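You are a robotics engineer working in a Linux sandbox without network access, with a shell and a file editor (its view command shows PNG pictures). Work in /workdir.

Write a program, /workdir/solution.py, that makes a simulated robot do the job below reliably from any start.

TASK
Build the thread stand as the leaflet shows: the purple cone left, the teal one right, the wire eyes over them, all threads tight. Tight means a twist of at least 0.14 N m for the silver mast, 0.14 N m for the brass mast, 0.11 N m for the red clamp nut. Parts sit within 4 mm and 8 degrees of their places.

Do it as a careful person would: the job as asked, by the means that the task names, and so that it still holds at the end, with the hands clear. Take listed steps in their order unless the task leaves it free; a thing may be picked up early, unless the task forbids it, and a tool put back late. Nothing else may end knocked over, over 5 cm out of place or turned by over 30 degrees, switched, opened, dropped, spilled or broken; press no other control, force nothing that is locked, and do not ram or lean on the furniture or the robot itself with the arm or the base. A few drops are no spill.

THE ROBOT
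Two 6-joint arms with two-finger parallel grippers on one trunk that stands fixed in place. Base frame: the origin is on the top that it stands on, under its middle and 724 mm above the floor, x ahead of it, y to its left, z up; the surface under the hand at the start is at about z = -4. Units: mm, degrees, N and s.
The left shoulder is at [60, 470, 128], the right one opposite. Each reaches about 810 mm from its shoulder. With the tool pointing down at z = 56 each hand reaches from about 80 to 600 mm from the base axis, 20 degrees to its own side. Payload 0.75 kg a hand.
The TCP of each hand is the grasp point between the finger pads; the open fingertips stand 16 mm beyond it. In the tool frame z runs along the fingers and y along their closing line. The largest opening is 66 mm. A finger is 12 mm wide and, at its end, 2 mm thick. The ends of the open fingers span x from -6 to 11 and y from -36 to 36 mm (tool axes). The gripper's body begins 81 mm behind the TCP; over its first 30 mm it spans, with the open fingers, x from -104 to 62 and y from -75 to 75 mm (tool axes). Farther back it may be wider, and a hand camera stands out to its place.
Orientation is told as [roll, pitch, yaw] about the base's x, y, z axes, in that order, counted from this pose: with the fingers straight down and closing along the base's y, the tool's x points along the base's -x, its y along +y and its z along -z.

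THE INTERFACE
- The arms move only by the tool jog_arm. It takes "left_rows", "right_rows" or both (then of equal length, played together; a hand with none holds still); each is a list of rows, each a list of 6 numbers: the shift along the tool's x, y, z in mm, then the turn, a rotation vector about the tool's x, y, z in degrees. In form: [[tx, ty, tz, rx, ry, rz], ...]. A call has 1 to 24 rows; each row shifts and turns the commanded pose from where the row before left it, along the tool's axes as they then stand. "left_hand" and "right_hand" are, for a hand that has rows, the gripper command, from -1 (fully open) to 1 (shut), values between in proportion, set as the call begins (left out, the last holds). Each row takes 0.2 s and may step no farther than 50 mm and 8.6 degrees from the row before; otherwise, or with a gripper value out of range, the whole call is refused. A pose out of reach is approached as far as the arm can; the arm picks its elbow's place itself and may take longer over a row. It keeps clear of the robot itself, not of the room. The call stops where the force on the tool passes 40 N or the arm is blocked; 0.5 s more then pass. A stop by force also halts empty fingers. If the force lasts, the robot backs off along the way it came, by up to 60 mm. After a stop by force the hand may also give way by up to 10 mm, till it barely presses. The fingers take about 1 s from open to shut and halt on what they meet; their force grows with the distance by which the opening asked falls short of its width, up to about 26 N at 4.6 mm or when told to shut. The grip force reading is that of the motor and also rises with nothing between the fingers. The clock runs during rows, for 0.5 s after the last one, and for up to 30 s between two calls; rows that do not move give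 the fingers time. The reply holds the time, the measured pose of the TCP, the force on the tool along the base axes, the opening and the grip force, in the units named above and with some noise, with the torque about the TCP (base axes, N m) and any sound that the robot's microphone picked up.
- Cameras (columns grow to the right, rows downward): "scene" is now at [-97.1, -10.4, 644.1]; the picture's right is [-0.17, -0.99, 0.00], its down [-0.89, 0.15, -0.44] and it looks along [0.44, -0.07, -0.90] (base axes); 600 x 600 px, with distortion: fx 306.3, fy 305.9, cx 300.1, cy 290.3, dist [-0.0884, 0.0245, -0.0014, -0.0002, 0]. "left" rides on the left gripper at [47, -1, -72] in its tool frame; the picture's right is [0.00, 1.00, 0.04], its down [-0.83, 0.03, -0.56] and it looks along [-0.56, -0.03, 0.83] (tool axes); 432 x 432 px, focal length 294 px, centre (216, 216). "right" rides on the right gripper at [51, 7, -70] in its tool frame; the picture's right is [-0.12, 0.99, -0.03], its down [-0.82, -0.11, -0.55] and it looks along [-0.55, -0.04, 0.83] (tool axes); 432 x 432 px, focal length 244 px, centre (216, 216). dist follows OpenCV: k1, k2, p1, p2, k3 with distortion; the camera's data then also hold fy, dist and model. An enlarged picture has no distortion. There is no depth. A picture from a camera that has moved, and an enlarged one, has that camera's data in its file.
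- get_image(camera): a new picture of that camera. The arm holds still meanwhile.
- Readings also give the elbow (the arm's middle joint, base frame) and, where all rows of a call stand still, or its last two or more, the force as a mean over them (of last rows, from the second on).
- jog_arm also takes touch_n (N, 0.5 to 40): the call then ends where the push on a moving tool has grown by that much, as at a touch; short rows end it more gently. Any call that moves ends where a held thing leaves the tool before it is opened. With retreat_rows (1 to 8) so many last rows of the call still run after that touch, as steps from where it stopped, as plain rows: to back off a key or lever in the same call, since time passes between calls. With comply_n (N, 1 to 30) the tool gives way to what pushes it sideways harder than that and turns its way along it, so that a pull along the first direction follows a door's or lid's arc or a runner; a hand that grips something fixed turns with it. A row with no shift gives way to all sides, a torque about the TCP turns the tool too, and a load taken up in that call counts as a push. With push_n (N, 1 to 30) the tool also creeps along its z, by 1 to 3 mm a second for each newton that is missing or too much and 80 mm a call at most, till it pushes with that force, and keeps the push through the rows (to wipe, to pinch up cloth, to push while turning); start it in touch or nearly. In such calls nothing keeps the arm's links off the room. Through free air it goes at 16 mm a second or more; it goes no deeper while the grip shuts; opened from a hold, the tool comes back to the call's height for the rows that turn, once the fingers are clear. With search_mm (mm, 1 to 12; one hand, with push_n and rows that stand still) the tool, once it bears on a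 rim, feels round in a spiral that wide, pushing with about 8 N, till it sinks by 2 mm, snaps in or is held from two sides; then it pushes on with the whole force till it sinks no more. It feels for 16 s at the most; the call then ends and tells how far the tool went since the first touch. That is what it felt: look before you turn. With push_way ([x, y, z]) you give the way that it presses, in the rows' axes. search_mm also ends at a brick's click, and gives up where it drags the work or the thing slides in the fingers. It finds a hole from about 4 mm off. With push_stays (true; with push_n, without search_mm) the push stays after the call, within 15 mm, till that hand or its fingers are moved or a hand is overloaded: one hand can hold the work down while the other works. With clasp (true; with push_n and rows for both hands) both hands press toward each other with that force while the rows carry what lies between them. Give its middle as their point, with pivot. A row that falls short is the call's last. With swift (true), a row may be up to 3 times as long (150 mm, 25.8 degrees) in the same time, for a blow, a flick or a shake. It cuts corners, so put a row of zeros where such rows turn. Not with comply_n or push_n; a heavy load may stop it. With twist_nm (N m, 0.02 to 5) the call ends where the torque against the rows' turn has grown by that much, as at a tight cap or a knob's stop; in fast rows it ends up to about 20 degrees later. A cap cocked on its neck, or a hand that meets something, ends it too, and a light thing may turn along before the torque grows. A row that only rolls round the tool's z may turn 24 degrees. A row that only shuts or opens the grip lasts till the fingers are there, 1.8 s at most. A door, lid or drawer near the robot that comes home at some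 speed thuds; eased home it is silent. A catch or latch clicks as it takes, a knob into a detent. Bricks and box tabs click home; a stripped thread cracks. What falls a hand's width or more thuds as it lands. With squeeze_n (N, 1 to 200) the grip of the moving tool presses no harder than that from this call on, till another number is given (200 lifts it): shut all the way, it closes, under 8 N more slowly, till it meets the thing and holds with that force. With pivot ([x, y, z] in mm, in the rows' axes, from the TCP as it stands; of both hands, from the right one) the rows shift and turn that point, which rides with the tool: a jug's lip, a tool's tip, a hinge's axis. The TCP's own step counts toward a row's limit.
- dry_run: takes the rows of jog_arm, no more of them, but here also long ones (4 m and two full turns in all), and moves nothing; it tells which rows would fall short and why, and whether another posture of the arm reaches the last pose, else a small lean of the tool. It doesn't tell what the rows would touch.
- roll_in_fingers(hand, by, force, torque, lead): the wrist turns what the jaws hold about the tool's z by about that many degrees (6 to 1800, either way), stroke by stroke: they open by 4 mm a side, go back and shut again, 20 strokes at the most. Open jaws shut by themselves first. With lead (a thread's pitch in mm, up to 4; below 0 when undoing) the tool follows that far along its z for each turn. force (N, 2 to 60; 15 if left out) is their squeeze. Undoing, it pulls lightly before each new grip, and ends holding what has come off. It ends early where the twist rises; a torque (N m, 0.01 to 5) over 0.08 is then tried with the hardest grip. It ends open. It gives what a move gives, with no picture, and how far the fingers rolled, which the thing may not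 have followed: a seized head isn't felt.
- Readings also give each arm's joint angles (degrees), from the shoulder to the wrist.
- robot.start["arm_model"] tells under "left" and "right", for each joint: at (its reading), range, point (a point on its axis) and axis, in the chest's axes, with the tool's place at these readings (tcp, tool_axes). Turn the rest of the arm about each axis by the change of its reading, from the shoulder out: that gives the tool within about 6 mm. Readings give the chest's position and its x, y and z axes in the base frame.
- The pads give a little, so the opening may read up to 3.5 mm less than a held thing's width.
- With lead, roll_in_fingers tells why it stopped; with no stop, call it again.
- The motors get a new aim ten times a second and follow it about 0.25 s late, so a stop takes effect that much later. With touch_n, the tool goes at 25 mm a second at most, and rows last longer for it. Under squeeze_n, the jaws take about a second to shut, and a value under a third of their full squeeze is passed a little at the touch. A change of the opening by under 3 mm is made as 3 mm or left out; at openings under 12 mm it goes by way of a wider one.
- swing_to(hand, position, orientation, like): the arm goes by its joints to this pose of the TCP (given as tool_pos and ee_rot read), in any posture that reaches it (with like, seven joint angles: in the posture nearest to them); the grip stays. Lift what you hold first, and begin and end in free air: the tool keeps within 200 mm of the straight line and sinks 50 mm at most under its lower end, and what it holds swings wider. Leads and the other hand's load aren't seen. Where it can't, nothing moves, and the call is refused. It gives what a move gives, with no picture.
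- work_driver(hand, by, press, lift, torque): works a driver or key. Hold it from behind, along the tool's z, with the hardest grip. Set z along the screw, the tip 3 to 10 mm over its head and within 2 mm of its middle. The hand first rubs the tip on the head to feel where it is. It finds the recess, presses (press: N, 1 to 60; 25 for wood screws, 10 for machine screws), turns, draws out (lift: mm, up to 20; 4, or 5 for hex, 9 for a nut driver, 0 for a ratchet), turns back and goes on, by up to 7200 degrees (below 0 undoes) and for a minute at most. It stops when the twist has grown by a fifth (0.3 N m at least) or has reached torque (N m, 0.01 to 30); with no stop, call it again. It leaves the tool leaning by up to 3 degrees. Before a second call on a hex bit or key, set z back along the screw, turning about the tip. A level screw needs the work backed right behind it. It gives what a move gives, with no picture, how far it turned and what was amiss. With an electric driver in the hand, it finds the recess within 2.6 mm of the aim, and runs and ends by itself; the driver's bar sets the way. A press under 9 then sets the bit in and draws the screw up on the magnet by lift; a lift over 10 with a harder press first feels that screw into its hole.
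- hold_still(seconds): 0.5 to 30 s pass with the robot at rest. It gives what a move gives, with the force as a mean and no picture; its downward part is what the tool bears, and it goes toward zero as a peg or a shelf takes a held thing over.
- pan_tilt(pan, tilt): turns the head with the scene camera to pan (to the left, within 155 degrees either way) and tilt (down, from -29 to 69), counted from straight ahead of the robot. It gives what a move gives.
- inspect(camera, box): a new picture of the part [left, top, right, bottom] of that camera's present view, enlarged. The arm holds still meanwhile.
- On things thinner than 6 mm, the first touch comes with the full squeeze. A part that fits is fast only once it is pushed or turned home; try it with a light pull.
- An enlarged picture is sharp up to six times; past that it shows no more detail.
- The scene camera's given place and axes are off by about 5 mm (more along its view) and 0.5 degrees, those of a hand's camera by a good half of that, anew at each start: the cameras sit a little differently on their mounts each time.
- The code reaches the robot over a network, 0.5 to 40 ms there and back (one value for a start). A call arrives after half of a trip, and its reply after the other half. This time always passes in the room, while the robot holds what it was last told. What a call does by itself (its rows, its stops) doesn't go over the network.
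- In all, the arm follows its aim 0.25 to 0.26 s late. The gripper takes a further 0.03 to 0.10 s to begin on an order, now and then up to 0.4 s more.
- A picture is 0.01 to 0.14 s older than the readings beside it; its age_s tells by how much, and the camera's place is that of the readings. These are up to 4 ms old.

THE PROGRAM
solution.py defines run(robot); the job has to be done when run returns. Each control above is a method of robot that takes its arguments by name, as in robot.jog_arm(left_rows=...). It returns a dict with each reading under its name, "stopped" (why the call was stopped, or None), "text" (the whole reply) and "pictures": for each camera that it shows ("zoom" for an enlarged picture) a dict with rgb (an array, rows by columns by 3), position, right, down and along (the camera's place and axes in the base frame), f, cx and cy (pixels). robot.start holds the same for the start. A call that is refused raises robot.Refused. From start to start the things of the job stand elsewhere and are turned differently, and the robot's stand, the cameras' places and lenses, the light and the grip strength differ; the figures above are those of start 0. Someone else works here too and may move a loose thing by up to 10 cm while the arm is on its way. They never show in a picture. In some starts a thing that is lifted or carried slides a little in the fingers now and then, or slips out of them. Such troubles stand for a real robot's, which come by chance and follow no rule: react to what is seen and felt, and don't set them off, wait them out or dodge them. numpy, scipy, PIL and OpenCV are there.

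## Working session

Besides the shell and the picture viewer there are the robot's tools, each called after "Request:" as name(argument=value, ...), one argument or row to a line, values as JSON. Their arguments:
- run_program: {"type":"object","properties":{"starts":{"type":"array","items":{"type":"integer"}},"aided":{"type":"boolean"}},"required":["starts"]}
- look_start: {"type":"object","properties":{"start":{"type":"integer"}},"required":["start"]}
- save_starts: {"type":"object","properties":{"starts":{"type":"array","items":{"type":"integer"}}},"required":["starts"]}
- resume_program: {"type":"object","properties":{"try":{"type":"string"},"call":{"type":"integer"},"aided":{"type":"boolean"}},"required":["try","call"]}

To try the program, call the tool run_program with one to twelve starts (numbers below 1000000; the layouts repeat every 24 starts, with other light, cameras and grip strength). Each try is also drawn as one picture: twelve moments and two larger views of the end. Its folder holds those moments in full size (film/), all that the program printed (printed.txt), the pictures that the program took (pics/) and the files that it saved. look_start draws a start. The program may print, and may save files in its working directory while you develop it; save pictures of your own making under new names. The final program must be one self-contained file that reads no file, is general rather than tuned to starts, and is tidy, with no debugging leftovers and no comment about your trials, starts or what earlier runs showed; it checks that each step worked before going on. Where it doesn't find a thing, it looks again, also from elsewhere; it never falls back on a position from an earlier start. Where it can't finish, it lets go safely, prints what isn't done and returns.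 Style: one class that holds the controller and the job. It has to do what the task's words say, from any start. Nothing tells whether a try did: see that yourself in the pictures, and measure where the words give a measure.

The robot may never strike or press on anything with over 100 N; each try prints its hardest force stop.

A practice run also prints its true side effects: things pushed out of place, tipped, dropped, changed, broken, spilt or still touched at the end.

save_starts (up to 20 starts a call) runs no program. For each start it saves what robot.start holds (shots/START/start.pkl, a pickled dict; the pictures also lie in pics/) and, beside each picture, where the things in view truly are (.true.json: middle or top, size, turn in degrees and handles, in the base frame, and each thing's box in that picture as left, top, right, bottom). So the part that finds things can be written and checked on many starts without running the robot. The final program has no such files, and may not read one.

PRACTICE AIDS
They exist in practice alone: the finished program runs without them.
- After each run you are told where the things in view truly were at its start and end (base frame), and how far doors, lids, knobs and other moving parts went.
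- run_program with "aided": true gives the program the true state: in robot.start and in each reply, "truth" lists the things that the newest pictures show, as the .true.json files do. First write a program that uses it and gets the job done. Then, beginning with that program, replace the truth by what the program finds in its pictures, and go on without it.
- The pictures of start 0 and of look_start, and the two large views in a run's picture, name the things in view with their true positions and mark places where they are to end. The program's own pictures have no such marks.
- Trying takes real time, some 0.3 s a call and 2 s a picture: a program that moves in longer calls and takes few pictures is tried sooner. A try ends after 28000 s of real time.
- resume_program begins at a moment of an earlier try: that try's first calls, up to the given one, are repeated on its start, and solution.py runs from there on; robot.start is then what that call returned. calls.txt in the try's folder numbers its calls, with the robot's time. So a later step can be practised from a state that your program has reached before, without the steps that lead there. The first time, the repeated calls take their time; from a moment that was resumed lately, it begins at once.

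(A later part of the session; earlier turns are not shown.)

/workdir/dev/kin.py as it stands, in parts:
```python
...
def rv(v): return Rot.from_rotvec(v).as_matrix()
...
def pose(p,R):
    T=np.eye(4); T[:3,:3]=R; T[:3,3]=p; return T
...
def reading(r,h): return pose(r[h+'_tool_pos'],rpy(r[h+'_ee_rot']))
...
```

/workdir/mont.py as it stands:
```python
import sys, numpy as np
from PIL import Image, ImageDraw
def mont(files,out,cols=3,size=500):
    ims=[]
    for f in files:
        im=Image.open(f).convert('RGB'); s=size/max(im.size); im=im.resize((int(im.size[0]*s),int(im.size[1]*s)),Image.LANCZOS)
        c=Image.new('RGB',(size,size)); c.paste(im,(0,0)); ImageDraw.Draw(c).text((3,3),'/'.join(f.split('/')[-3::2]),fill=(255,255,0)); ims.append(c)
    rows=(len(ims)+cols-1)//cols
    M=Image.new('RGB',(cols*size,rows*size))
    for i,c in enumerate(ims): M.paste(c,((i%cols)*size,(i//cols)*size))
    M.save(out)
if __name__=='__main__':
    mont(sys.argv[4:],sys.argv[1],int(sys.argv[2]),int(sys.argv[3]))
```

```bash
cd /workdir; d=$(ls -d runs/*|tail -1); echo $d; ls $d/pics/*.png | xargs -n1 basename | sed 's/.png//' | tr '\n' ' '; df -h /workdir | tail -1
```

```text
runs/007_start0
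000_left 000_right 000_scene 003_scene 004_zoom 005_zoom 006_zoom 007_zoom 008_zoom 009_zoom 010_zoom 011_zoom 012_zoom 013_zoom 014_zoom 016_left 017_zoom 018_zoom 020_left 021_zoom 022_zoom 025_left 026_zoom 028_left 030_left 031_zoom 034_left 035_zoom 039_left 040_zoom 041_zoom 043_left 044_zoom 045_zoom 046_zoom 053_right 055_right 056_zoom 057_zoom 060_zoom 061_left 063_zoom 064_left 066_zoom 070_right 071_zoom 072_zoom 073_zoom 075_right 076_zoom 079_right 080_zoom 081_zoom 083_right 084_zoom 085_zoom 086_zoom 088_right 089_zoom 092_right 093_zoom 095_right 096_zoom 097_zoom 098_zoom 101_right 102_zoom 103_zoom 104_zoom 105_zoom 108_right 109_zoom 110_zoom 111_zoom 112_zoom 113_zoom 117_right 118_zoom 119_zoom 120_zoom /dev/vda        252G  1.5G   80G   2% /
```

```bash
cd /workdir/runs/007_start0/pics; python3 /workdir/mont.py /workdir/pics/m.png 4 400 053_right.png 055_right.png 056_zoom.png 057_zoom.png 060_zoom.png 061_left.png 063_zoom.png 066_zoom.png 030_left.png 031_zoom.png 083_right.png 084_zoom.png 085_zoom.png 086_zoom.png 021_zoom.png 022_zoom.png
```

```text
(no output)
```

View /workdir/pics/m.png

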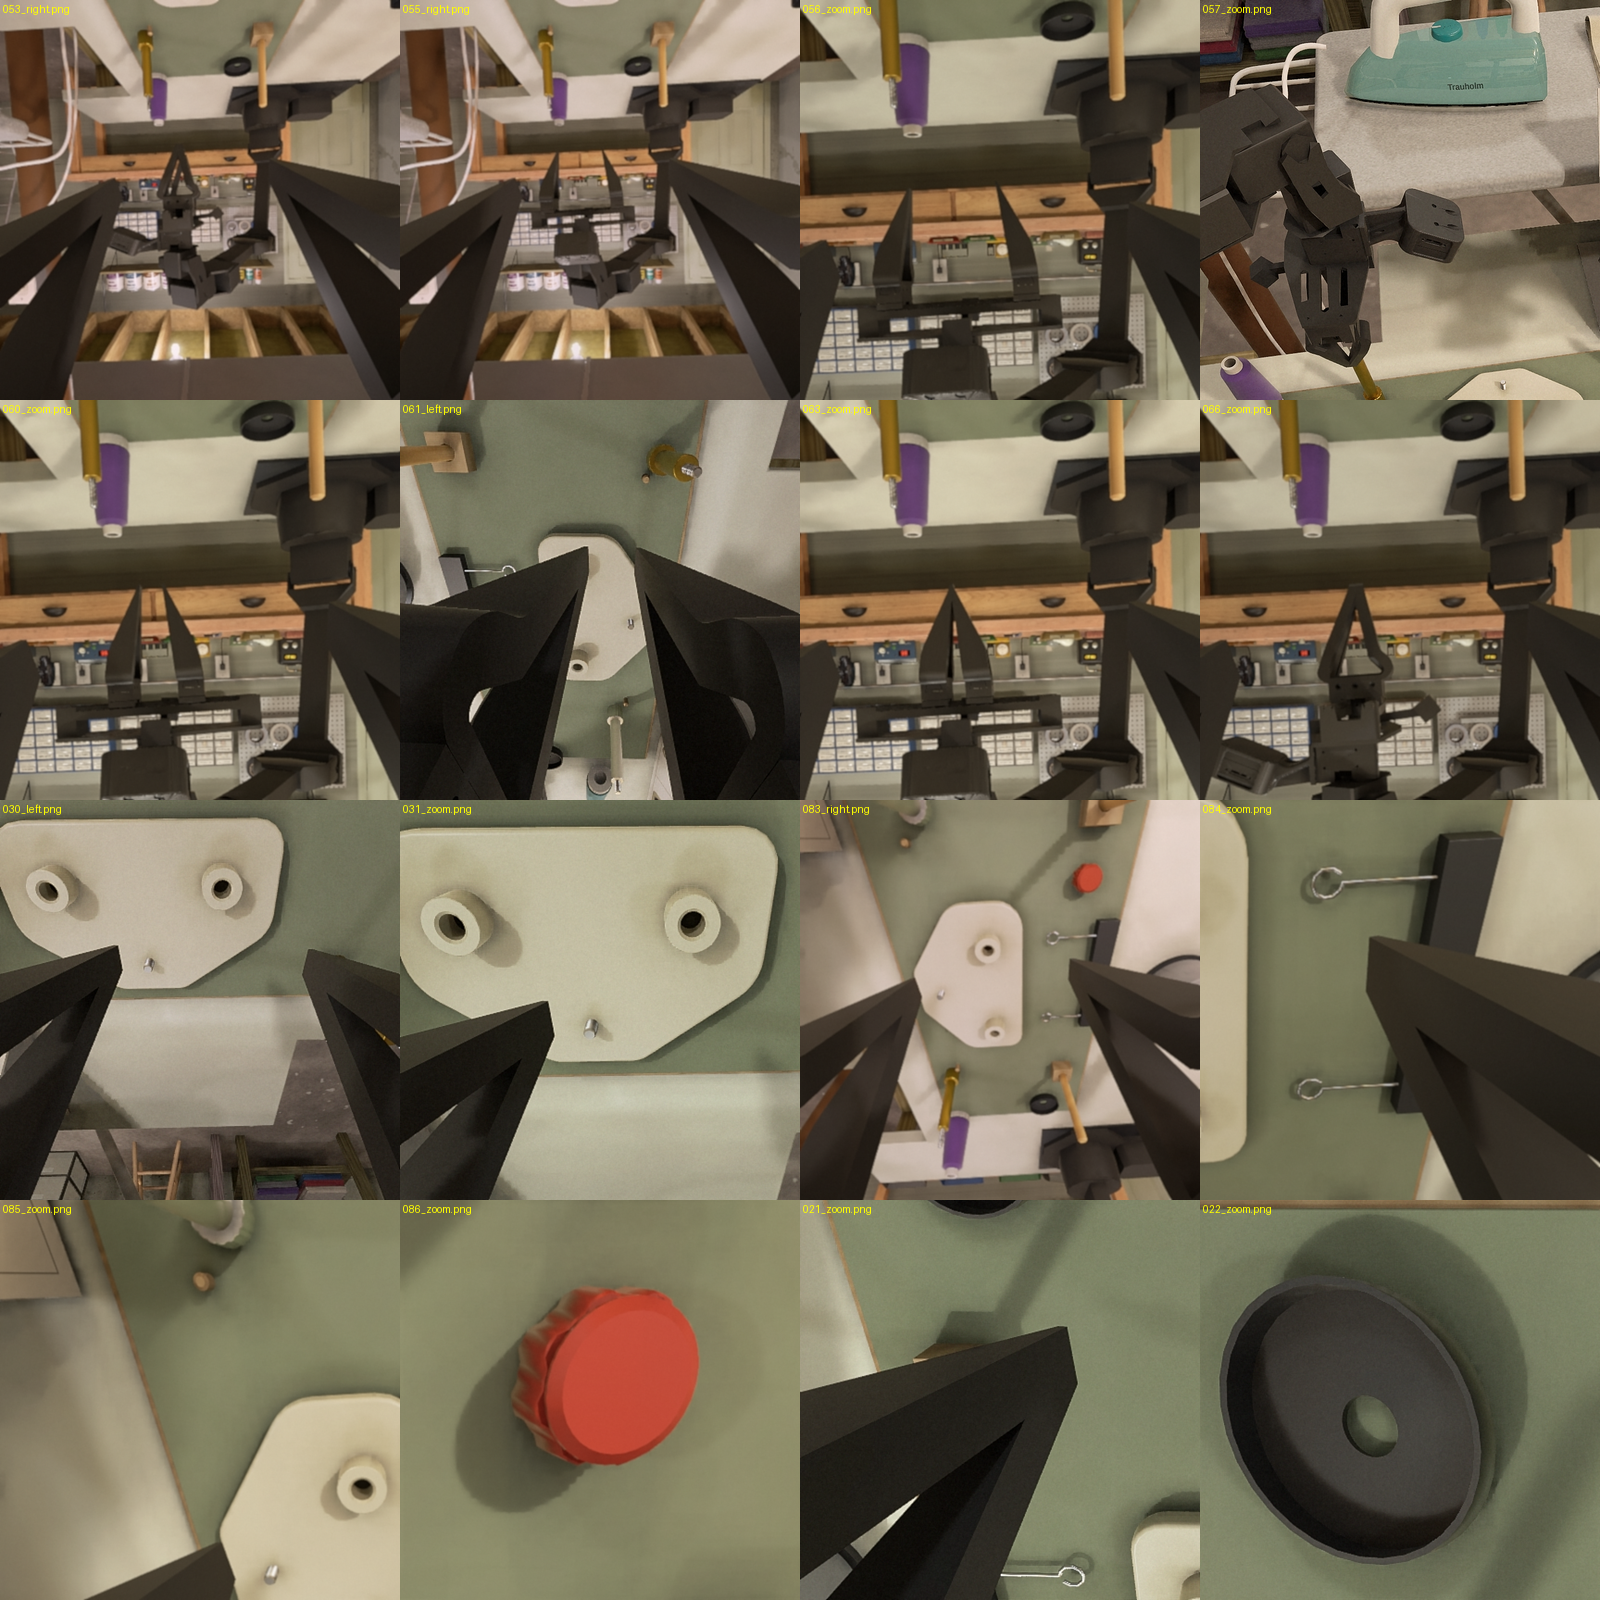

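```bash
cd /workdir; cat > dev/vis.py <<'EOF'
import numpy as np, cv2
from types import SimpleNamespace as Bag
from kin import rv,lg,pose
EYE=np.eye(4)
def shift(x,y,z): return pose([x,y,z],np.eye(3))
def inv(T): return pose(-T[:3,:3].T@T[:3,3],T[:3,:3].T)
def apply(T,X): return np.asarray(X)@T[:3,:3].T+T[:3,3]
def unit(v): return v/(np.linalg.norm(v,axis=-1,keepdims=True)+1e-12)
def lathe(profile,at=EYE):
    p=np.array(profile,float); d=unit(np.diff(p,axis=0))
    return Bag(round=True,at=at,p=p,n=np.c_[d[:,1],-d[:,0]])
def prism(poly,z0,z1,at=EYE):
    p=np.array(poly,float); d=unit(np.roll(p,-1,0)-p)
    return Bag(round=False,at=at,p=p,n=np.c_[d[:,1],-d[:,0]],z=(z0,z1))
def box(x0,x1,y0,y1,z0,z1,at=EYE): return prism([(x0,y0),(x1,y0),(x1,y1),(x0,y1)],z0,z1,at)
def curves(s,e):
    "list of ('c',r,z,vis-fn) / ('l',a,b)"
    out=[]
    if s.round:
        rho,az=np.hypot(e[0],e[1]),np.arctan2(e[1],e[0])
        for i in range(1,len(s.p)-1): out.append(('c',i))
        for k in range(len(s.n)):
            nr,nz=s.n[k]; (r0,z0),(r1,z1)=s.p[k:k+2]
            c=(r0-nz/nr*(e[2]-z0))/rho if nr>.05 else 9
            for sg in (1,-1):
                a=az+sg*np.arccos(np.clip(c,-1,1))
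                out.append(('l',np.array([r0*np.cos(a),r0*np.sin(a),z0]),np.array([r1*np.cos(a),r1*np.sin(a),z1]),abs(c)<1))
    else:
        f=((e[:2]-s.p)*s.n).sum(1)>0; m=len(s.p)
        for k in range(m):
            a,b=s.p[k],s.p[(k+1)%m]
            out.append(('l',np.r_[a,s.z[0]],np.r_[b,s.z[0]],f[k] or e[2]<s.z[0]))
            out.append(('l',np.r_[a,s.z[1]],np.r_[b,s.z[1]],f[k] or e[2]>s.z[1]))
            out.append(('l',np.r_[a,s.z[0]],np.r_[a,s.z[1]],f[k]!=f[k-1] or (f[k] and s.n[k]@s.n[k-1]<.5)))
    return out
def sample(s,e,step,ref=None):
    X=[];D=[];V=[];N=[];I=[]
    for j,c in enumerate(curves(s,e)):
        if c[0]=='c':
            i=c[1]; r,z=s.p[i]; n=ref[j] if ref else max(int(2*np.pi*r/step),4)
            a=np.arange(n)*2*np.pi/n; co,si=np.cos(a),np.sin(a); er=e[0]*co+e[1]*si-r
            X.append(np.c_[r*co,r*si,np.full(n,z)]); D.append(np.c_[-si,co,0*a])
            V.append((np.outer(er,s.n[i-1:i+1,0])+s.n[i-1:i+1,1]*(e[2]-z)).max(1)>0)
        else:
            _,a,b,v=c; n=ref[j] if ref else (int(np.linalg.norm(b-a)/step+.7) if v else 0)
            t=(np.arange(n)[:,None]+.5)/max(n,1); X.append(a+t*(b-a)); D.append(np.tile(unit(b-a),(n,1))); V.append(np.ones(n,bool))
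        N.append(n); I.append(np.full(n,j))
    return np.vstack(X),np.vstack(D),np.concatenate(V),N,np.concatenate(I)
def hides(s,X,e,gap=1.5):
    d=e-X; L=np.linalg.norm(d,axis=1); d=d/L[:,None]
    with np.errstate(all='ignore'):
        if not s.round:
            n=np.vstack([np.c_[s.n,np.zeros(len(s.n))],[0,0,1],[0,0,-1]]); o=np.r_[(s.n*s.p).sum(1),s.z[1],-s.z[0]]-.1
            a=d@n.T; t=(o-X@n.T)/a
            return np.maximum(np.where(a<0,t,-1e9).max(1),gap)<np.minimum(np.where(a>=0,t,1e9).min(1),L)
        nr,nz=s.n.T; c=(s.n*s.p[:-1]).sum(1)
        u=c-nz*X[:,2:3]; w=-nz*d[:,2:3]
        A=nr**2*(d[:,:2]**2).sum(1)[:,None]-w*w; B=nr**2*(d[:,:2]*X[:,:2]).sum(1)[:,None]-u*w; C=nr**2*(X[:,:2]**2).sum(1)[:,None]-u*u
        q=np.sqrt(B*B-A*C+1e-9); out=np.zeros(len(X),bool); seg=np.diff(s.p,axis=0)
        for t in ((-B+q)/A,(-B-q)/A):
            r=np.hypot(X[:,:1]+t*d[:,:1],X[:,1:2]+t*d[:,1:2])-s.p[:-1,0]; z=X[:,2:3]+t*d[:,2:3]-s.p[:-1,1]
            k=(r*seg[:,0]+z*seg[:,1])/(seg**2).sum(1)
            out|=((t>gap)&(t<L[:,None])&(k>=0)&(k<=1)&(np.abs(r*nr+z*nz)<.01)).any(1)
        return out
def campose(p): 
    R=np.c_[p['right'],p['down'],p['along']]; U,_,V=np.linalg.svd(R); return pose(p['position'],U@V)
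def view(p):
    rgb=p['rgb']
    if 'dist' in p:
        K=np.array([[p['f'],0,p['cx']],[0,p['fy'],p['cy']],[0,0,1]]); K2=K.copy();K2[1,1]=p['f']; rgb=cv2.undistort(rgb,K,np.array(p['dist']),None,K2)
    im=cv2.GaussianBlur(np.log(rgb.astype(np.float32)+40),(0,0),.8)
    g=im.mean(2,keepdims=True); im=g+2.5*(im-g)
    return Bag(rgb=rgb,im=im,lin=cv2.GaussianBlur(rgb.astype(np.float32),(0,0),.7),f=p['f'],c=np.array([p['cx'],p['cy']])-.5,n=rgb.shape[1::-1])
def project(v,C,X):
    Y=apply(inv(C),X); return v.c+v.f*Y[...,:2]/Y[...,2:],Y
def normals(v,C,Y,D):
    d=D@C[:3,:3]; t=unit(d[:,:2]*Y[:,2:]-Y[:,:2]*d[:,2:]); return np.c_[-t[:,1],t[:,0]]
def candidates(v,u,n,R,K=4):
    s=np.arange(-R-2,R+3); t=np.c_[-n[:,1],n[:,0]]; P=0
    for o in (-2,0,2):
        m=(u[:,None]+s[None,:,None]*n[:,None]+o*t[:,None]).astype(np.float32)
        P=P+cv2.remap(v.lin,m,None,cv2.INTER_LINEAR,borderMode=cv2.BORDER_REPLICATE)/3
    d=(P[:,2:]-P[:,:-2]); g=d.mean(2,keepdims=True); G=np.linalg.norm(g+2.5*(d-g),axis=2)
    a,b,c=G[:,:-2],G[:,1:-1],G[:,2:]
    st=b/(P[:,2:-2].mean(2)+40)
    st=np.where((b>a)&(b>=c),st,0); pos=s[2:-2]+.5*(a-c)/np.minimum(a-2*b+c,-1e-6)
    k=np.argsort(-st,1)[:,:K]; st=np.take_along_axis(st,k,1)
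    return np.where(st>0,np.take_along_axis(pos,k,1),0),np.clip((st-.025)/.1,0,1)
def field(v,k):
    im=cv2.resize(v.im,None,fx=1/k,fy=1/k,interpolation=cv2.INTER_AREA) if k>1 else v.im
    gx=cv2.Sobel(im,-1,1,0)/4; gy=cv2.Sobel(im,-1,0,1)/4
    xx,yy,xy=(gx*gx).sum(2),(gy*gy).sum(2),(gx*gy).sum(2)
    return (xx-yy+2j*xy)/(xx+yy+.1**2)
def vote(F,u,n,R):
    w=np.conj((n[:,0]+1j*n[:,1])**2); Fp=np.pad(F,2*R+1); S=np.zeros((2*R+1,2*R+1),np.complex64)
    for (x,y),c in zip(np.round(u).astype(int),w):
        if -R<=x<F.shape[1]+R and -R<=y<F.shape[0]+R: S+=Fp[y+R+1:y+3*R+2,x+R+1:x+3*R+2]*np.complex64(c)
    S=S.real; y,x=np.unravel_index(S.argmax(),S.shape)
    return S[y,x],np.array([x-R,y-R])
def nudge(T,x): return pose(T[:3,3]+x[:3],rv(x[3:])@T[:3,:3])
def rounded(P,r,n=4):
    P=np.array(P,float); out=[]
    for i in range(len(P)):
        a,b=unit(P[i]-P[i-1]),unit(P[(i+1)%len(P)]-P[i]); th=np.arccos(a@b); c=P[i]-a*r[i]*np.tan(th/2)+r[i]*np.array([-a[1],a[0]])
        t=np.arctan2(-a[0],a[1])+np.linspace(0,th,n+1); out+=list(c+r[i]*np.c_[np.cos(t),np.sin(t)])
    return out
EOF
cat > dev/shapes0.py <<'EOF'
from vis import *
P0=dict(bx=133.5,by=314.5,bt=11.3,gx=131,gy=312,kx=-86,ky=171.5,kh=15,kz=19,kr=7,px=88,py=150,pr=3.5,pz=12,
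 fx0=-64.5,fy0=100,fx1=10,fy1=100,fx2=64.5,fy2=25,fr0=20,fr1=20,fr2=20,ft=14,sx=-22,sy=57,sr=13,sz=34.3,sh=7.5,mx=38,mr=4,mz=26,
 sp_r=5.7,sp_h=119,sp_c=1.3,sp_cz=2,
 sa_r=28,sa_rb=28,sa_h=13.3,sa_ri=26.3,sa_f=3,sa_hr=6.7,
 c_hb=10,c_r0=22,c_z0=8,c_r1=24,c_z1=10,c_r2=17,c_z2=88,c_r3=10,c_z3=92,c_h=101,c_ht=7,c_r0b=21.5,
 m_rc=11.6,m_zc=20,m_r=8,s_z=104,s_r=4,s_h=116,b_z=96,b_r=3,b_h=118,
 n_r=12.5,n_z=12,n_r2=11.5,n_z2=16.5,n_r3=10,n_h=18,
 r_x=12,r_y=74.5,r_h=11.4,w_y=57,w_x=58,w_r=1.2,e_r=7,w_z=5.7)
def shapes(P):
    p=Bag(**P); S={}
    S['board']=[box(-p.bx,p.bx,-p.by,p.by,-p.bt,-.5),box(-p.gx,p.gx,-p.gy,p.gy,-3,0)]
    for sg in (1,-1):
        S['board']+=[box(-p.kh,p.kh,-p.kh,p.kh,0,p.kz,shift(p.kx,sg*p.ky,0)),lathe([(0,0),(p.pr,0),(p.pr,p.pz),(0,p.pz)],shift(p.px,sg*p.py,0))]
    out=rounded([(p.fx0,-p.fy0),(p.fx1,-p.fy1),(p.fx2,-p.fy2),(p.fx2,p.fy2),(p.fx1,p.fy1),(p.fx0,p.fy0)],[p.fr0,p.fr1,p.fr2,p.fr2,p.fr1,p.fr0])
    S['foot']=[prism(out,0,p.ft),lathe([(0,p.ft),(p.mr,p.ft),(p.mr,p.mz),(0,p.mz)],shift(p.mx,0,0))]+[lathe([(0,p.ft),(p.sr,p.ft),(p.sr,p.sz),(p.sh,p.sz),(p.sh,p.ft)],shift(p.sx,sg*p.sy,0)) for sg in (1,-1)]
    S['spindle']=[lathe([(0,0),(p.sp_r-p.sp_c,0),(p.sp_r,p.sp_cz),(p.sp_r,p.sp_h-p.sp_cz),(p.sp_r-p.sp_c,p.sp_h),(0,p.sp_h)])]
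    S['saucer']=[lathe([(p.sa_hr,p.sa_f/2),(p.sa_hr,0),(p.sa_rb,0),(p.sa_r,p.sa_h),(p.sa_ri,p.sa_h),(p.sa_ri+p.sa_rb-p.sa_r,p.sa_f),(p.sa_hr,p.sa_f),(p.sa_hr,p.sa_f/2)])]
    S['cone']=[lathe([(p.c_ht,50),(p.c_hb,0),(p.c_r0,0),(p.c_r0b,p.c_z0),(p.c_r1,p.c_z1),(p.c_r2,p.c_z2),(p.c_r3,p.c_z3),(p.c_r3,p.c_h),(p.c_ht,p.c_h),(p.c_ht,50)])]
    for k,z,r,h in (('silver',p.s_z,p.s_r,p.s_h),('brass',p.b_z,p.b_r,p.b_h)):
        S[k]=[lathe([(0,0),(p.m_rc,0),(p.m_rc,p.m_zc),(p.m_r,p.m_zc),(p.m_r,z),(r,z),(r,h),(0,h)])]
    S['nut']=[lathe([(0,0),(p.n_r,0),(p.n_r,p.n_z),(p.n_r2,p.n_z),(p.n_r2,p.n_z2),(p.n_r3,p.n_h),(0,p.n_h)])]
    S['bar']=[box(-p.r_x,p.r_x,-p.r_y,p.r_y,0,p.r_h)]
    for sg in (1,-1):
        S['bar']+=[lathe([(p.w_r,p.r_x),(p.w_r,p.w_x-p.e_r)],pose([0,sg*p.w_y,p.w_z],rv([0,-np.pi/2,0]))),lathe([(p.e_r,-.5),(p.e_r+p.w_r,0),(p.e_r-p.w_r,0),(p.e_r,-.5)],shift(-p.w_x,sg*p.w_y,p.w_z))]
    return S
def draw(v,C,objs,k=2,step=3):
    im=cv2.resize(v.rgb,None,fx=k,fy=k,interpolation=cv2.INTER_CUBIC)
    X,D=points(v,C,objs,step)[:2]
    for x,y in (project(v,C,X)[0]+.5)*k-.5: cv2.circle(im,(int(x*16),int(y*16)),12,(0,255,255),-1,cv2.LINE_AA,4)
    return im
def points(v,C,objs,step,margin=-4,extra=()):
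    X=[];D=[];rec=[]
    for i,(sh,T) in enumerate(objs):
        for j,s in enumerate(sh):
            W=T@s.at; e=apply(inv(W),C[:3,3])
            x,d,ok,N,I=sample(s,e,step*np.linalg.norm(e)/v.f); x=apply(W,x); u,Y=project(v,C,x)
            ok&=(Y[:,2]>20)&(u>-margin).all(1)&(u<np.array(v.n)+margin).all(1)
            if ok.any(): X.append(x[ok]); D.append(d[ok]@W[:3,:3].T); rec.append([i,j,N,np.nonzero(ok)[0]])
    if not X: return np.zeros((0,3)),np.zeros((0,3)),[]
    X=np.vstack(X);D=np.vstack(D); h=np.zeros(len(X),bool)
    for sh,T in list(objs)+list(extra):
        for s in sh:
            W=inv(T@s.at); h|=hides(s,apply(W,X),apply(W,C[:3,3]))
    o=0
    for r in rec: m=len(r[3]); r[3]=r[3][~h[o:o+m]]; o+=m
    return X[~h],D[~h],rec
def from_truth(t,z=7.2):
    n=t['name']; c=np.array(t['centre']); yaw=np.radians(t['yaw'])
    k=[k for k in ('saucer','spindle','silver','brass','nut','bar','foot','board','cone') if k in n][0]
    R=rv([0,0,yaw+np.pi/2]); T=pose([c[0],c[1],z],R)
    if k=='bar': T=T@shift(27,0,0)
    return k,T
EOF
cat > dev/b0.py <<'EOF'
from shapes0 import *
import pickle
from PIL import Image
st,things,log=pickle.load(open('/workdir/runs/007_start0/log.pkl','rb'))
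things=things+[t for t in st['truth'] if 'board' in t['name']][:1]
S=shapes(P0); O=[from_truth(t) for t in things]
cam,r,p,zs=log[0]
ims=[cv2.resize(draw(view(z),campose(z),[(S[k],T) for k,T in O],1,8),(400,400),interpolation=cv2.INTER_AREA) for i,z in zs]
ims.append(ims[0]*0)
Image.fromarray(np.vstack([np.hstack(ims[i*4:i*4+4]) for i in range(3)])).save('/workdir/pics/m.png')
EOF
cd dev; python3 b0.py
```

```text
(no output)
```

View /workdir/pics/m.png

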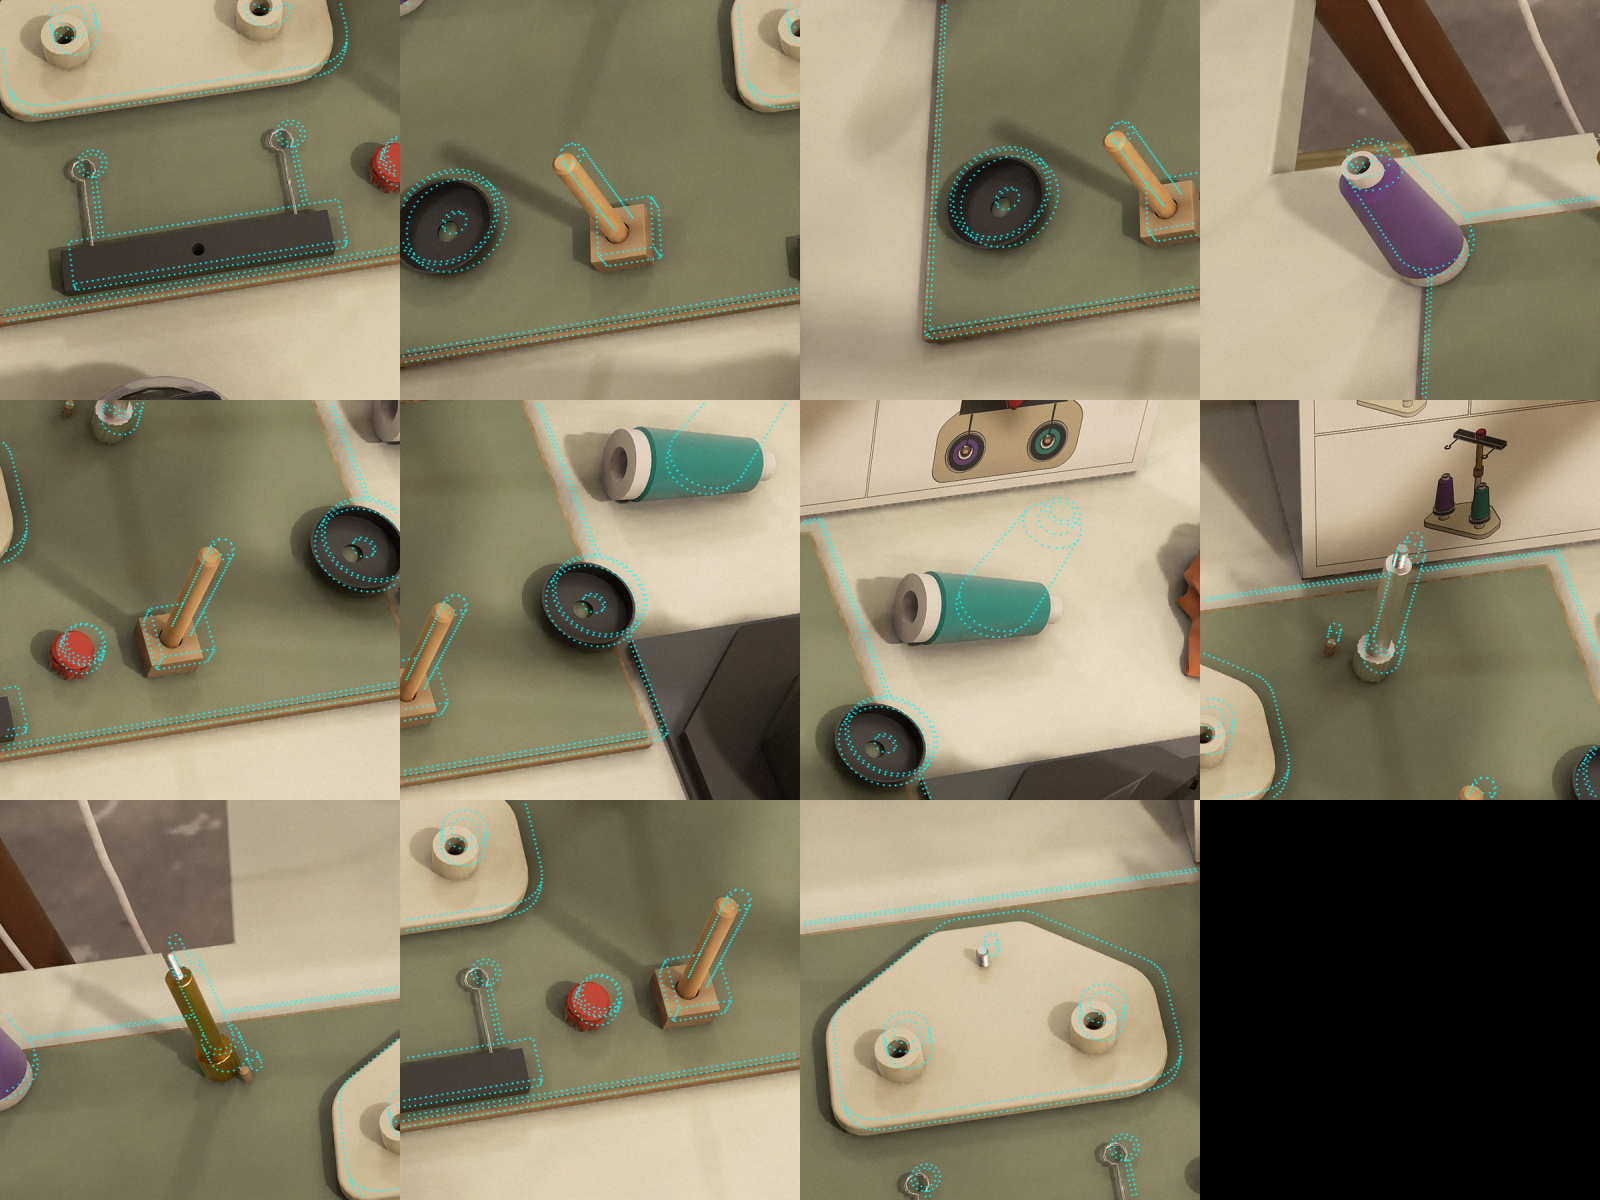

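```bash
cd /workdir/dev; python3 - <<'EOF'
s=open('vis.py').read()
s=s.replace("""    return Bag(round=False,at=at,p=p,n=np.c_[d[:,1],-d[:,0]],z=(z0,z1))""","""    n=np.c_[d[:,1],-d[:,0]]
    return Bag(round=False,at=at,p=p,n=n,z=(z0,z1),planes=np.vstack([np.c_[n,np.zeros(len(n)),-(n*p).sum(1)],[0,0,1,-z1],[0,0,-1,z0]]))
from scipy.spatial import ConvexHull
def hull(P): return Bag(round=False,at=EYE,planes=np.unique(ConvexHull(P).equations.round(5),axis=0))
def fingers(w,m=4):
    return [hull([(sx*(x+m),sg*(w/2+y),z) for sx in (1,-1) for x,t,z in ((6,2,16+m),(27,24,-48),(27,24,-80)) for y in (-m,t+m)]) for sg in (1,-1)]""")
s=s.replace("""n=np.vstack([np.c_[s.n,np.zeros(len(s.n))],[0,0,1],[0,0,-1]]); o=np.r_[(s.n*s.p).sum(1),s.z[1],-s.z[0]]-.1""","n=s.planes[:,:3]; o=-s.planes[:,3]-.1")
open('vis.py','w').write(s)
EOF
cat > ba.py <<'EOF'
from shapes0 import *
import pickle,time
from PIL import Image
np.set_printoptions(precision=2,suppress=True,linewidth=200)
def meas(v,C,X,D,R):
    u,Y=project(v,C,X); n=normals(v,C,Y,D); off,w=candidates(v,u,n,R)
    g=np.c_[n,-(n*Y[:,:2]).sum(1)/Y[:,2]]*(v.f/Y[:,2:]); g=g@C[:3,:3].T
    return g,off,w
def robust(J,off,w,H0,b0,s0,wt=1,s1=1.0):
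    x=np.zeros(J.shape[1])
    for s in np.r_[np.geomspace(s0,s1,8),s1,s1]:
        r=off-(J@x)[:,None]; p=w*np.exp(-.5*(r/s)**2); z=p.sum(1)
        t=(p*off).sum(1)/(z+1e-12); W=wt*z/(z+.15)/s**2
        H=H0+(J.T*W)@J; x=np.linalg.solve(H,b0+J.T@(W*t))
    return x,z/(z+.15),H
def locate(vs,C,objs,extra=(),R=40):
    v=vs[0]; k=2; F=field(v,k); X,D,_=points(v,C,objs,6,10,extra); best=(-1,)
    for a in np.radians([-4,-2,0,2,4]):
        C2=C@pose([0,0,0],rv([0,0,a])); u,Y=project(v,C2,X); s,d=vote(F,(u+.5)/k-.5,normals(v,C2,Y,D),R//k)
        if s>best[0]:
            a0=unit(np.r_[(u.mean(0)-v.c)/v.f,1]); a1=unit(np.r_[(u.mean(0)+d*k-v.c)/v.f,1]); best=(s,C2@pose([0,0,0],rv(np.cross(a1,a0))))
    C0=C; C=best[1]
    for Rr,use in ((14,vs[:1]),(10,vs[:1]),(6,vs[:1]),(8,vs),(4,vs)):
        Js=[];O=[];W=[]
        for v in use:
            X,D,_=points(v,C,objs,5,-4,extra)
            if not len(X): continue
            g,off,w=meas(v,C,X,D,Rr); Js.append(-np.c_[g,np.cross(X-C[:3,3],g)]);O.append(off);W.append(w)
        H0=np.diag(1/np.r_[[5.]*3,[.03]*3]**2); e=np.r_[C0[:3,3]-C[:3,3],lg(C0[:3,:3]@C[:3,:3].T)]
        x,z,H=robust(np.vstack(Js),np.vstack(O),np.vstack(W),H0,H0@e,Rr/2,s1=max(1,Rr/6)); C=nudge(C,x)
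    return C,z.mean(),np.linalg.inv(H)
if __name__=='__main__':
    st,things,log=pickle.load(open('/workdir/runs/007_start0/log.pkl','rb'))
    things=things+[t for t in st['truth'] if 'board' in t['name']][:1]
    P=dict(P0); P.update(sx=-26,c_r3=10,sa_rb=25,px=82,kh=16)
    O=[list(from_truth(t)) for t in things]
    R=rv([0,0,np.radians(-111)])@rv([0,np.radians(95),0]); O[6][1]=pose(np.array(things[6]['centre'])-R[:,2]*50.5,R)
    O0=[o[1].copy() for o in O]
    stations=[]
    from kin import reading
    for cam,r,p,zs in log:
        if not zs: continue
        M=inv(campose(p))@reading(r,cam) if cam!='scene' else None
        stations.append(Bag(cam=cam,r=r,C=campose(p),C0=campose(p),M=M,vs=[view(p)]+[view(z) for i,z in zs]))
    keys=list(P)
    def extra(s): return [] if s.M is None else [(fingers(66),s.C@s.M)]
    def bundle(sts,R):
        S=shapes(P); objs=[(S[k],T) for k,T in O]; Sd=[shapes({**P,k:P[k]+.01}) for k in keys]
        n=len(keys)+6*len(O)+6*len(sts); Js=[];Of=[];W=[]
        for si,s in enumerate(sts):
            for v in s.vs[(1 if s.cam=='scene' else 0):]:
                X,D,rec=points(v,s.C,objs,6,-4,extra(s))
                if not len(X): continue
                g,off,w=meas(v,s.C,X,D,R); J=np.zeros((len(X),n)); c=len(keys)+6*len(O)+6*si
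                J[:,c:c+6]=-np.c_[g,np.cross(X-s.C[:3,3],g)]; o=0
                for i,j,N,idx in rec:
                    sl=slice(o,o+len(idx)); o+=len(idx); k,T=O[i]; c=len(keys)+6*i
                    J[sl,c:c+6]=np.c_[g[sl],np.cross(X[sl]-T[:3,3],g[sl])]
                    for a,S2 in enumerate(Sd):
                        s2,s1=S2[k][j],S[k][j]
                        if np.array_equal(s2.p,s1.p) and np.array_equal(s2.at,s1.at) and getattr(s1,'z',0)==getattr(s2,'z',0): continue
                        Wm=T@s2.at; x=sample(s2,apply(inv(Wm),s.C[:3,3]),1,N)[0][idx]
                        J[sl,a]=((apply(Wm,x)-X[sl])*g[sl]).sum(1)*100
                Js.append(J);Of.append(off);W.append(w)
        sg=np.r_[[.5]*len(keys),np.concatenate([[.05,.05,.005,1e-5,1e-5,.01] if i not in (1,4,6) else [.3,.3,.05,.02,.02,.02] for i in range(len(O))]),np.tile([10,10,10,.1,.1,.1],len(sts))]
        e=np.zeros(n)
        for k in ('sz','sp_h','c_h','s_h','b_h','n_h'): sg[keys.index(k)]=.05; e[keys.index(k)]=P0[k]-P[k]
        for i in range(len(O)): e[len(keys)+6*i:][:3]=O0[i][:3,3]-O[i][1][:3,3]
        sg[len(keys)]=3
        x,z,H=robust(np.vstack(Js),np.vstack(Of),np.vstack(W),np.diag(1/sg**2),e/sg**2,R/2,s1=max(.8,R/5))
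        for a,k in enumerate(keys): P[k]+=x[a]
        for i,o in enumerate(O): o[1]=nudge(o[1],x[len(keys)+6*i:][:6])
        for i,s in enumerate(sts): s.C=nudge(s.C,x[len(keys)+6*len(O)+6*i:][:6])
        print(R,z.mean(),len(z),flush=True)
    def loc(s):
        S=shapes(P); s.C,q,_=locate(s.vs,s.C0,[(S[k],T) for k,T in O],[] if s.M is None else [(fingers(66),s.C0@s.M)]); print(s.cam,'%.2f'%q,s.C0[:3,3],s.C[:3,3]-s.C0[:3,3],np.degrees(lg(s.C[:3,:3]@s.C0[:3,:3].T)))
    loc(stations[0])
    for R in (12,10,8,6): bundle(stations[:1],R)
    for s in stations[1:]: loc(s)
    for R in (10,8,6,6,4,4,3,3): bundle(stations,R)
    print({k:round(float(v),1) for k,v in P.items()})
    for (k,T),T0 in zip(O,O0): print(k,T[:3,3]-T0[:3,3],T[:3,2])
    pickle.dump((P,O,stations),open('ba.pkl','wb'))
    S=shapes(P)
    ims=[cv2.resize(draw(v,stations[0].C,[(S[k],T) for k,T in O],1,7)[(0 if i in(0,10) else 130):(600 if i in(0,10) else 470),(0 if i in(0,10) else 130):(600 if i in(0,10) else 470)],(400,400),interpolation=cv2.INTER_AREA) for i,v in enumerate(stations[0].vs[1:])]
    ims.append(ims[0]*0)
    Image.fromarray(np.vstack([np.hstack(ims[i*4:i*4+4]) for i in range(3)])).save('/workdir/pics/m.png')
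EOF
time python3 ba.py
```

```text
scene 0.62 [-97.2 -10.5 644.1] [-9.3  -3.64  0.18] [-0.14 -1.04 -0.13]
12 0.847335986788568 8460
10 0.8464413817090306 8425
8 0.8291861112960922 8387
6 0.809285192176752 8362
left 0.78 [252.3 201.8 285.3] [ 7.43  2.2  -2.81] [ 2.65 -0.51 -1.23]
left 0.75 [282.  246.4 264.3] [ 3.24 -2.83  3.76] [ 3.3  -1.84 -1.17]
left 0.77 [177.9 218.9 265.8] [ 5.86 -0.26 -1.07] [ 2.49 -2.   -1.25]
left 0.75 [204.5   1.4 232.8] [ 5.27  0.48 -7.46] [ 2.26 -2.13 -0.77]
left 0.73 [367.8  22.4 242.2] [-1.21 -3.02  3.08] [ 2.68 -2.45 -0.04]
left 0.72 [249.8 164.8 292.4] [ 1.16 -1.48  0.35] [ 2.85 -2.4  -0.9 ]
left 0.71 [190.3 276.1 221.3] [ 3.75  0.01 -1.33] [ 2.87 -1.38 -1.64]
right 0.43 [ 205.8 -321.9  261.3] [9.36 7.03 2.26] [-0.8   1.21  4.1 ]
right 0.63 [ 268.6 -382.7  263.3] [ 2.48  1.13 -2.96] [ 1.26 -0.83  4.18]
right 0.64 [ 149.5 -341.2  267. ] [-1.43  8.2   5.49] [-0.4  -1.16  4.08]
right 0.65 [ 242.3 -186.2  261.9] [ 2.85  4.67 -1.31] [ 1.35 -0.07  4.34]
right 0.73 [198.9 -56.1 231. ] [ 1.35 -2.63 -0.9 ] [1.28 0.17 4.  ]
right 0.72 [368.2 -92.2 239.5] [-2.35  8.37  2.98] [ 1.22 -0.72  4.49]
right 0.74 [221.9 -90.1 358.6] [-0.26  3.74  1.89] [ 0.82 -0.6   4.68]
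right 0.67 [ 243.4 -270.7  292.3] [ 4.8   3.68 -0.56] [ 1.36 -1.68  3.75]
right 0.66 [ 183.7 -377.   218. ] [3.41 0.39 4.32] [-0.45 -3.49  2.27]
right 0.77 [163.8 -85.5 317.5] [ 5.96 -0.02  3.11] [0.54 1.96 4.4 ]
10 0.8450340127993397 31345
8 0.8279878904197845 33378
6 0.8019086297989382 32518
6 0.8032701919970404 31761
4 0.7468982659657657 31667
4 0.7489626741918497 31669
3 0.7512944658677451 31309
3 0.7520843750994846 31779
{'bx': 130.2, 'by': 310.6, 'bt': 21.7, 'gx': 129.9, 'gy': 310.4, 'kx': -86.2, 'ky': 171.5, 'kh': 15.0, 'kz': 19.1, 'kr': 7.0, 'px': 85.1, 'py': 152.5, 'pr': 3.3, 'pz': 9.5, 'fx0': -64.2, 'fy0': 99.7, 'fx1': 11.3, 'fy1': 99.8, 'fx2': 64.0, 'fy2': 28.2, 'fr0': 18.1, 'fr1': 27.9, 'fr2': 16.6, 'ft': 13.6, 'sx': -26.2, 'sy': 57.2, 'sr': 13.1, 'sz': 33.9, 'sh': 5.7, 'mx': 35.5, 'mr': 2.9, 'mz': 28.0, 'sp_r': 5.7, 'sp_h': 118.8, 'sp_c': 0.1, 'sp_cz': 0.9, 'sa_r': 26.6, 'sa_rb': 25.6, 'sa_h': 13.3, 'sa_ri': 27.9, 'sa_f': 3.6, 'sa_hr': 6.2, 'c_hb': 8.3, 'c_r0': 22.9, 'c_z0': 6.4, 'c_r1': 24.1, 'c_z1': 12.2, 'c_r2': 17.4, 'c_z2': 87.6, 'c_r3': 10.2, 'c_z3': 92.2, 'c_h': 101.0, 'c_ht': 6.5, 'c_r0b': 12.1, 'm_rc': 11.7, 'm_zc': 20.2, 'm_r': 7.5, 's_z': 102.3, 's_r': 2.7, 's_h': 116.0, 'b_z': 94.5, 'b_r': 2.6, 'b_h': 118.0, 'n_r': 11.7, 'n_z': 14.6, 'n_r2': 11.9, 'n_z2': 16.7, 'n_r3': 11.9, 'n_h': 17.1, 'r_x': 11.3, 'r_y': 74.2, 'r_h': 11.5, 'w_y': 57.9, 'w_x': 59.8, 'w_r': -0.0, 'e_r': 6.4, 'w_z': 6.3}
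bar [-0.28  0.4   0.  ] [0. 0. 1.]
spindle [-0.17 -0.34 -0.08] [ 0. -0.  1.]
saucer [ 0.06 -0.39 -0.  ] [0. 0. 1.]
cone [-0.15  0.24  0.  ] [ 0. -0.  1.]
spindle [-0.04 -0.56 -0.15] [0. 0. 1.]
saucer [-0.19 -0.33  0.  ] [-0.  0.  1.]
cone [-0.81 -0.14 -0.01] [-0.25 -0.96 -0.1 ]
silver [-0.21 -0.11  0.  ] [-0. -0.  1.]
brass [ 0.03  0.12 -0.  ] [0. 0. 1.]
nut [ 0.32  0.03 -0.01] [0. 0. 1.]
foot [ 0.    0.29 -0.  ] [-0. -0.  1.]
board [ 0.16 -0.21  0.01] [0. 0. 1.]
real	0m45.254s
user	0m49.297s
sys	0m1.567s
```

View /workdir/pics/m.png

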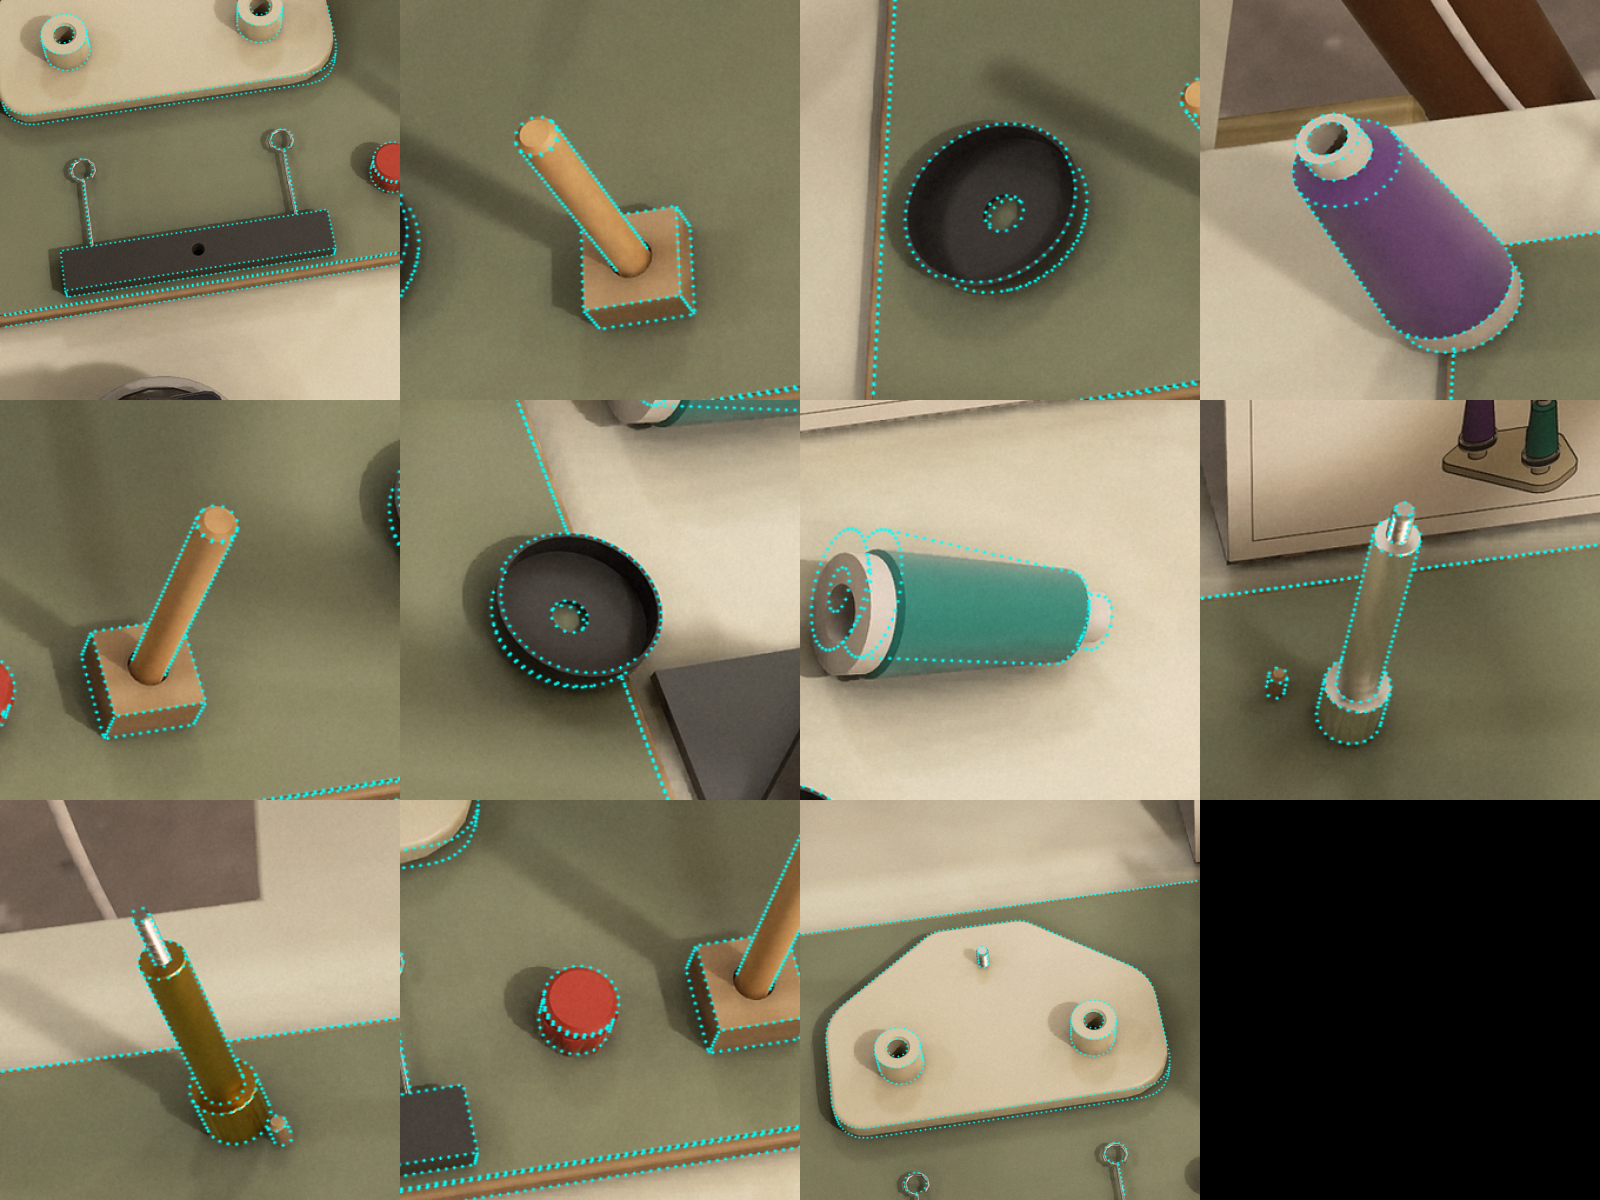

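```bash
cd /workdir/dev; python3 - <<'EOF'
s=open('ba.py').read()
s=s.replace("""    loc(stations[0])
    for R in (12,10,8,6): bundle(stations[:1],R)
    for s in stations[1:]: loc(s)
    for R in (10,8,6,6,4,4,3,3): bundle(stations,R)""","""    P1,O1,st1=pickle.load(open('ba1.pkl','rb')); P.update(P1)
    for i,(o,o1) in enumerate(zip(O,O1)):
        if i!=6: o[1]=o1[1]
    for s,s1 in zip(stations,st1): s.C=s1.C
    P.update(bx=133.3,by=314.3,bt=11.3,sp_c=1.2,sp_cz=1.8,sa_r=28,sa_ri=26.3,sa_rb=26,c_r0b=22.3,c_z0=9,c_z1=12,n_r=12.3,n_z=12,n_r2=11.8,n_z2=16.3,n_r3=10.3,n_h=17.9,w_r=1,sh=7,c_hb=9.5,fr1=20)
    for R in (3,3,3,3,2,2,2,2): bundle(stations,R)""").replace("-111","-94").replace("for k in ('sz','sp_h'","for k in ('bt','sz','sp_h'").replace("s1=max(.8,R/5)","s1=.7").replace("e/sg**2,R/2,","e/sg**2,R/3,")
s=s[:s.index("    ims=[cv2.resize")]+"""    ims=[]
    for si,vi in ((2,2),(8,1),(8,2),(11,3),(4,1),(6,2),(1,1),(7,2),(16,3)):
        s=stations[si]; ims.append(cv2.resize(draw(s.vs[vi],s.C,[(S[k],T) for k,T in O],2,9),(520,520),interpolation=cv2.INTER_AREA))
    Image.fromarray(np.vstack([np.hstack(ims[i*3:i*3+3]) for i in range(3)])).save('/workdir/pics/m.png')
"""
open('ba2.py','w').write(s)
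EOF
cp ba.pkl ba1.pkl; python3 ba2.py | tail -14 | head -2
```

```text
2 0.7030995904279659 33157
{'bx': 132.9, 'by': 312.7, 'bt': 11.9, 'gx': 129.9, 'gy': 310.2, 'kx': -86.0, 'ky': 171.5, 'kh': 14.9, 'kz': 18.6, 'kr': 7.0, 'px': 85.3, 'py': 152.4, 'pr': 3.3, 'pz': 9.4, 'fx0': -64.2, 'fy0': 99.6, 'fx1': 11.4, 'fy1': 99.7, 'fx2': 63.8, 'fy2': 28.4, 'fr0': 18.0, 'fr1': 27.4, 'fr2': 13.8, 'ft': 13.7, 'sx': -26.2, 'sy': 57.2, 'sr': 13.1, 'sz': 33.8, 'sh': 5.7, 'mx': 35.3, 'mr': 2.9, 'mz': 28.1, 'sp_r': 5.7, 'sp_h': 119.0, 'sp_c': 1.8, 'sp_cz': 1.8, 'sa_r': 28.0, 'sa_rb': 26.1, 'sa_h': 13.3, 'sa_ri': 26.5, 'sa_f': 3.8, 'sa_hr': 6.3, 'c_hb': 11.3, 'c_r0': 22.8, 'c_z0': 10.3, 'c_r1': 24.2, 'c_z1': 12.4, 'c_r2': 17.4, 'c_z2': 87.6, 'c_r3': 10.1, 'c_z3': 91.7, 'c_h': 101.0, 'c_ht': 6.5, 'c_r0b': 22.2, 'm_rc': 11.7, 'm_zc': 19.9, 'm_r': 7.5, 's_z': 101.9, 's_r': 2.7, 's_h': 115.9, 'b_z': 94.3, 'b_r': 2.6, 'b_h': 118.0, 'n_r': 12.8, 'n_z': 12.8, 'n_r2': 11.9, 'n_z2': 16.1, 'n_r3': 10.0, 'n_h': 18.1, 'r_x': 11.3, 'r_y': 73.9, 'r_h': 11.8, 'w_y': 57.2, 'w_x': 59.1, 'w_r': 0.7, 'e_r': 6.4, 'w_z': 6.2}
```

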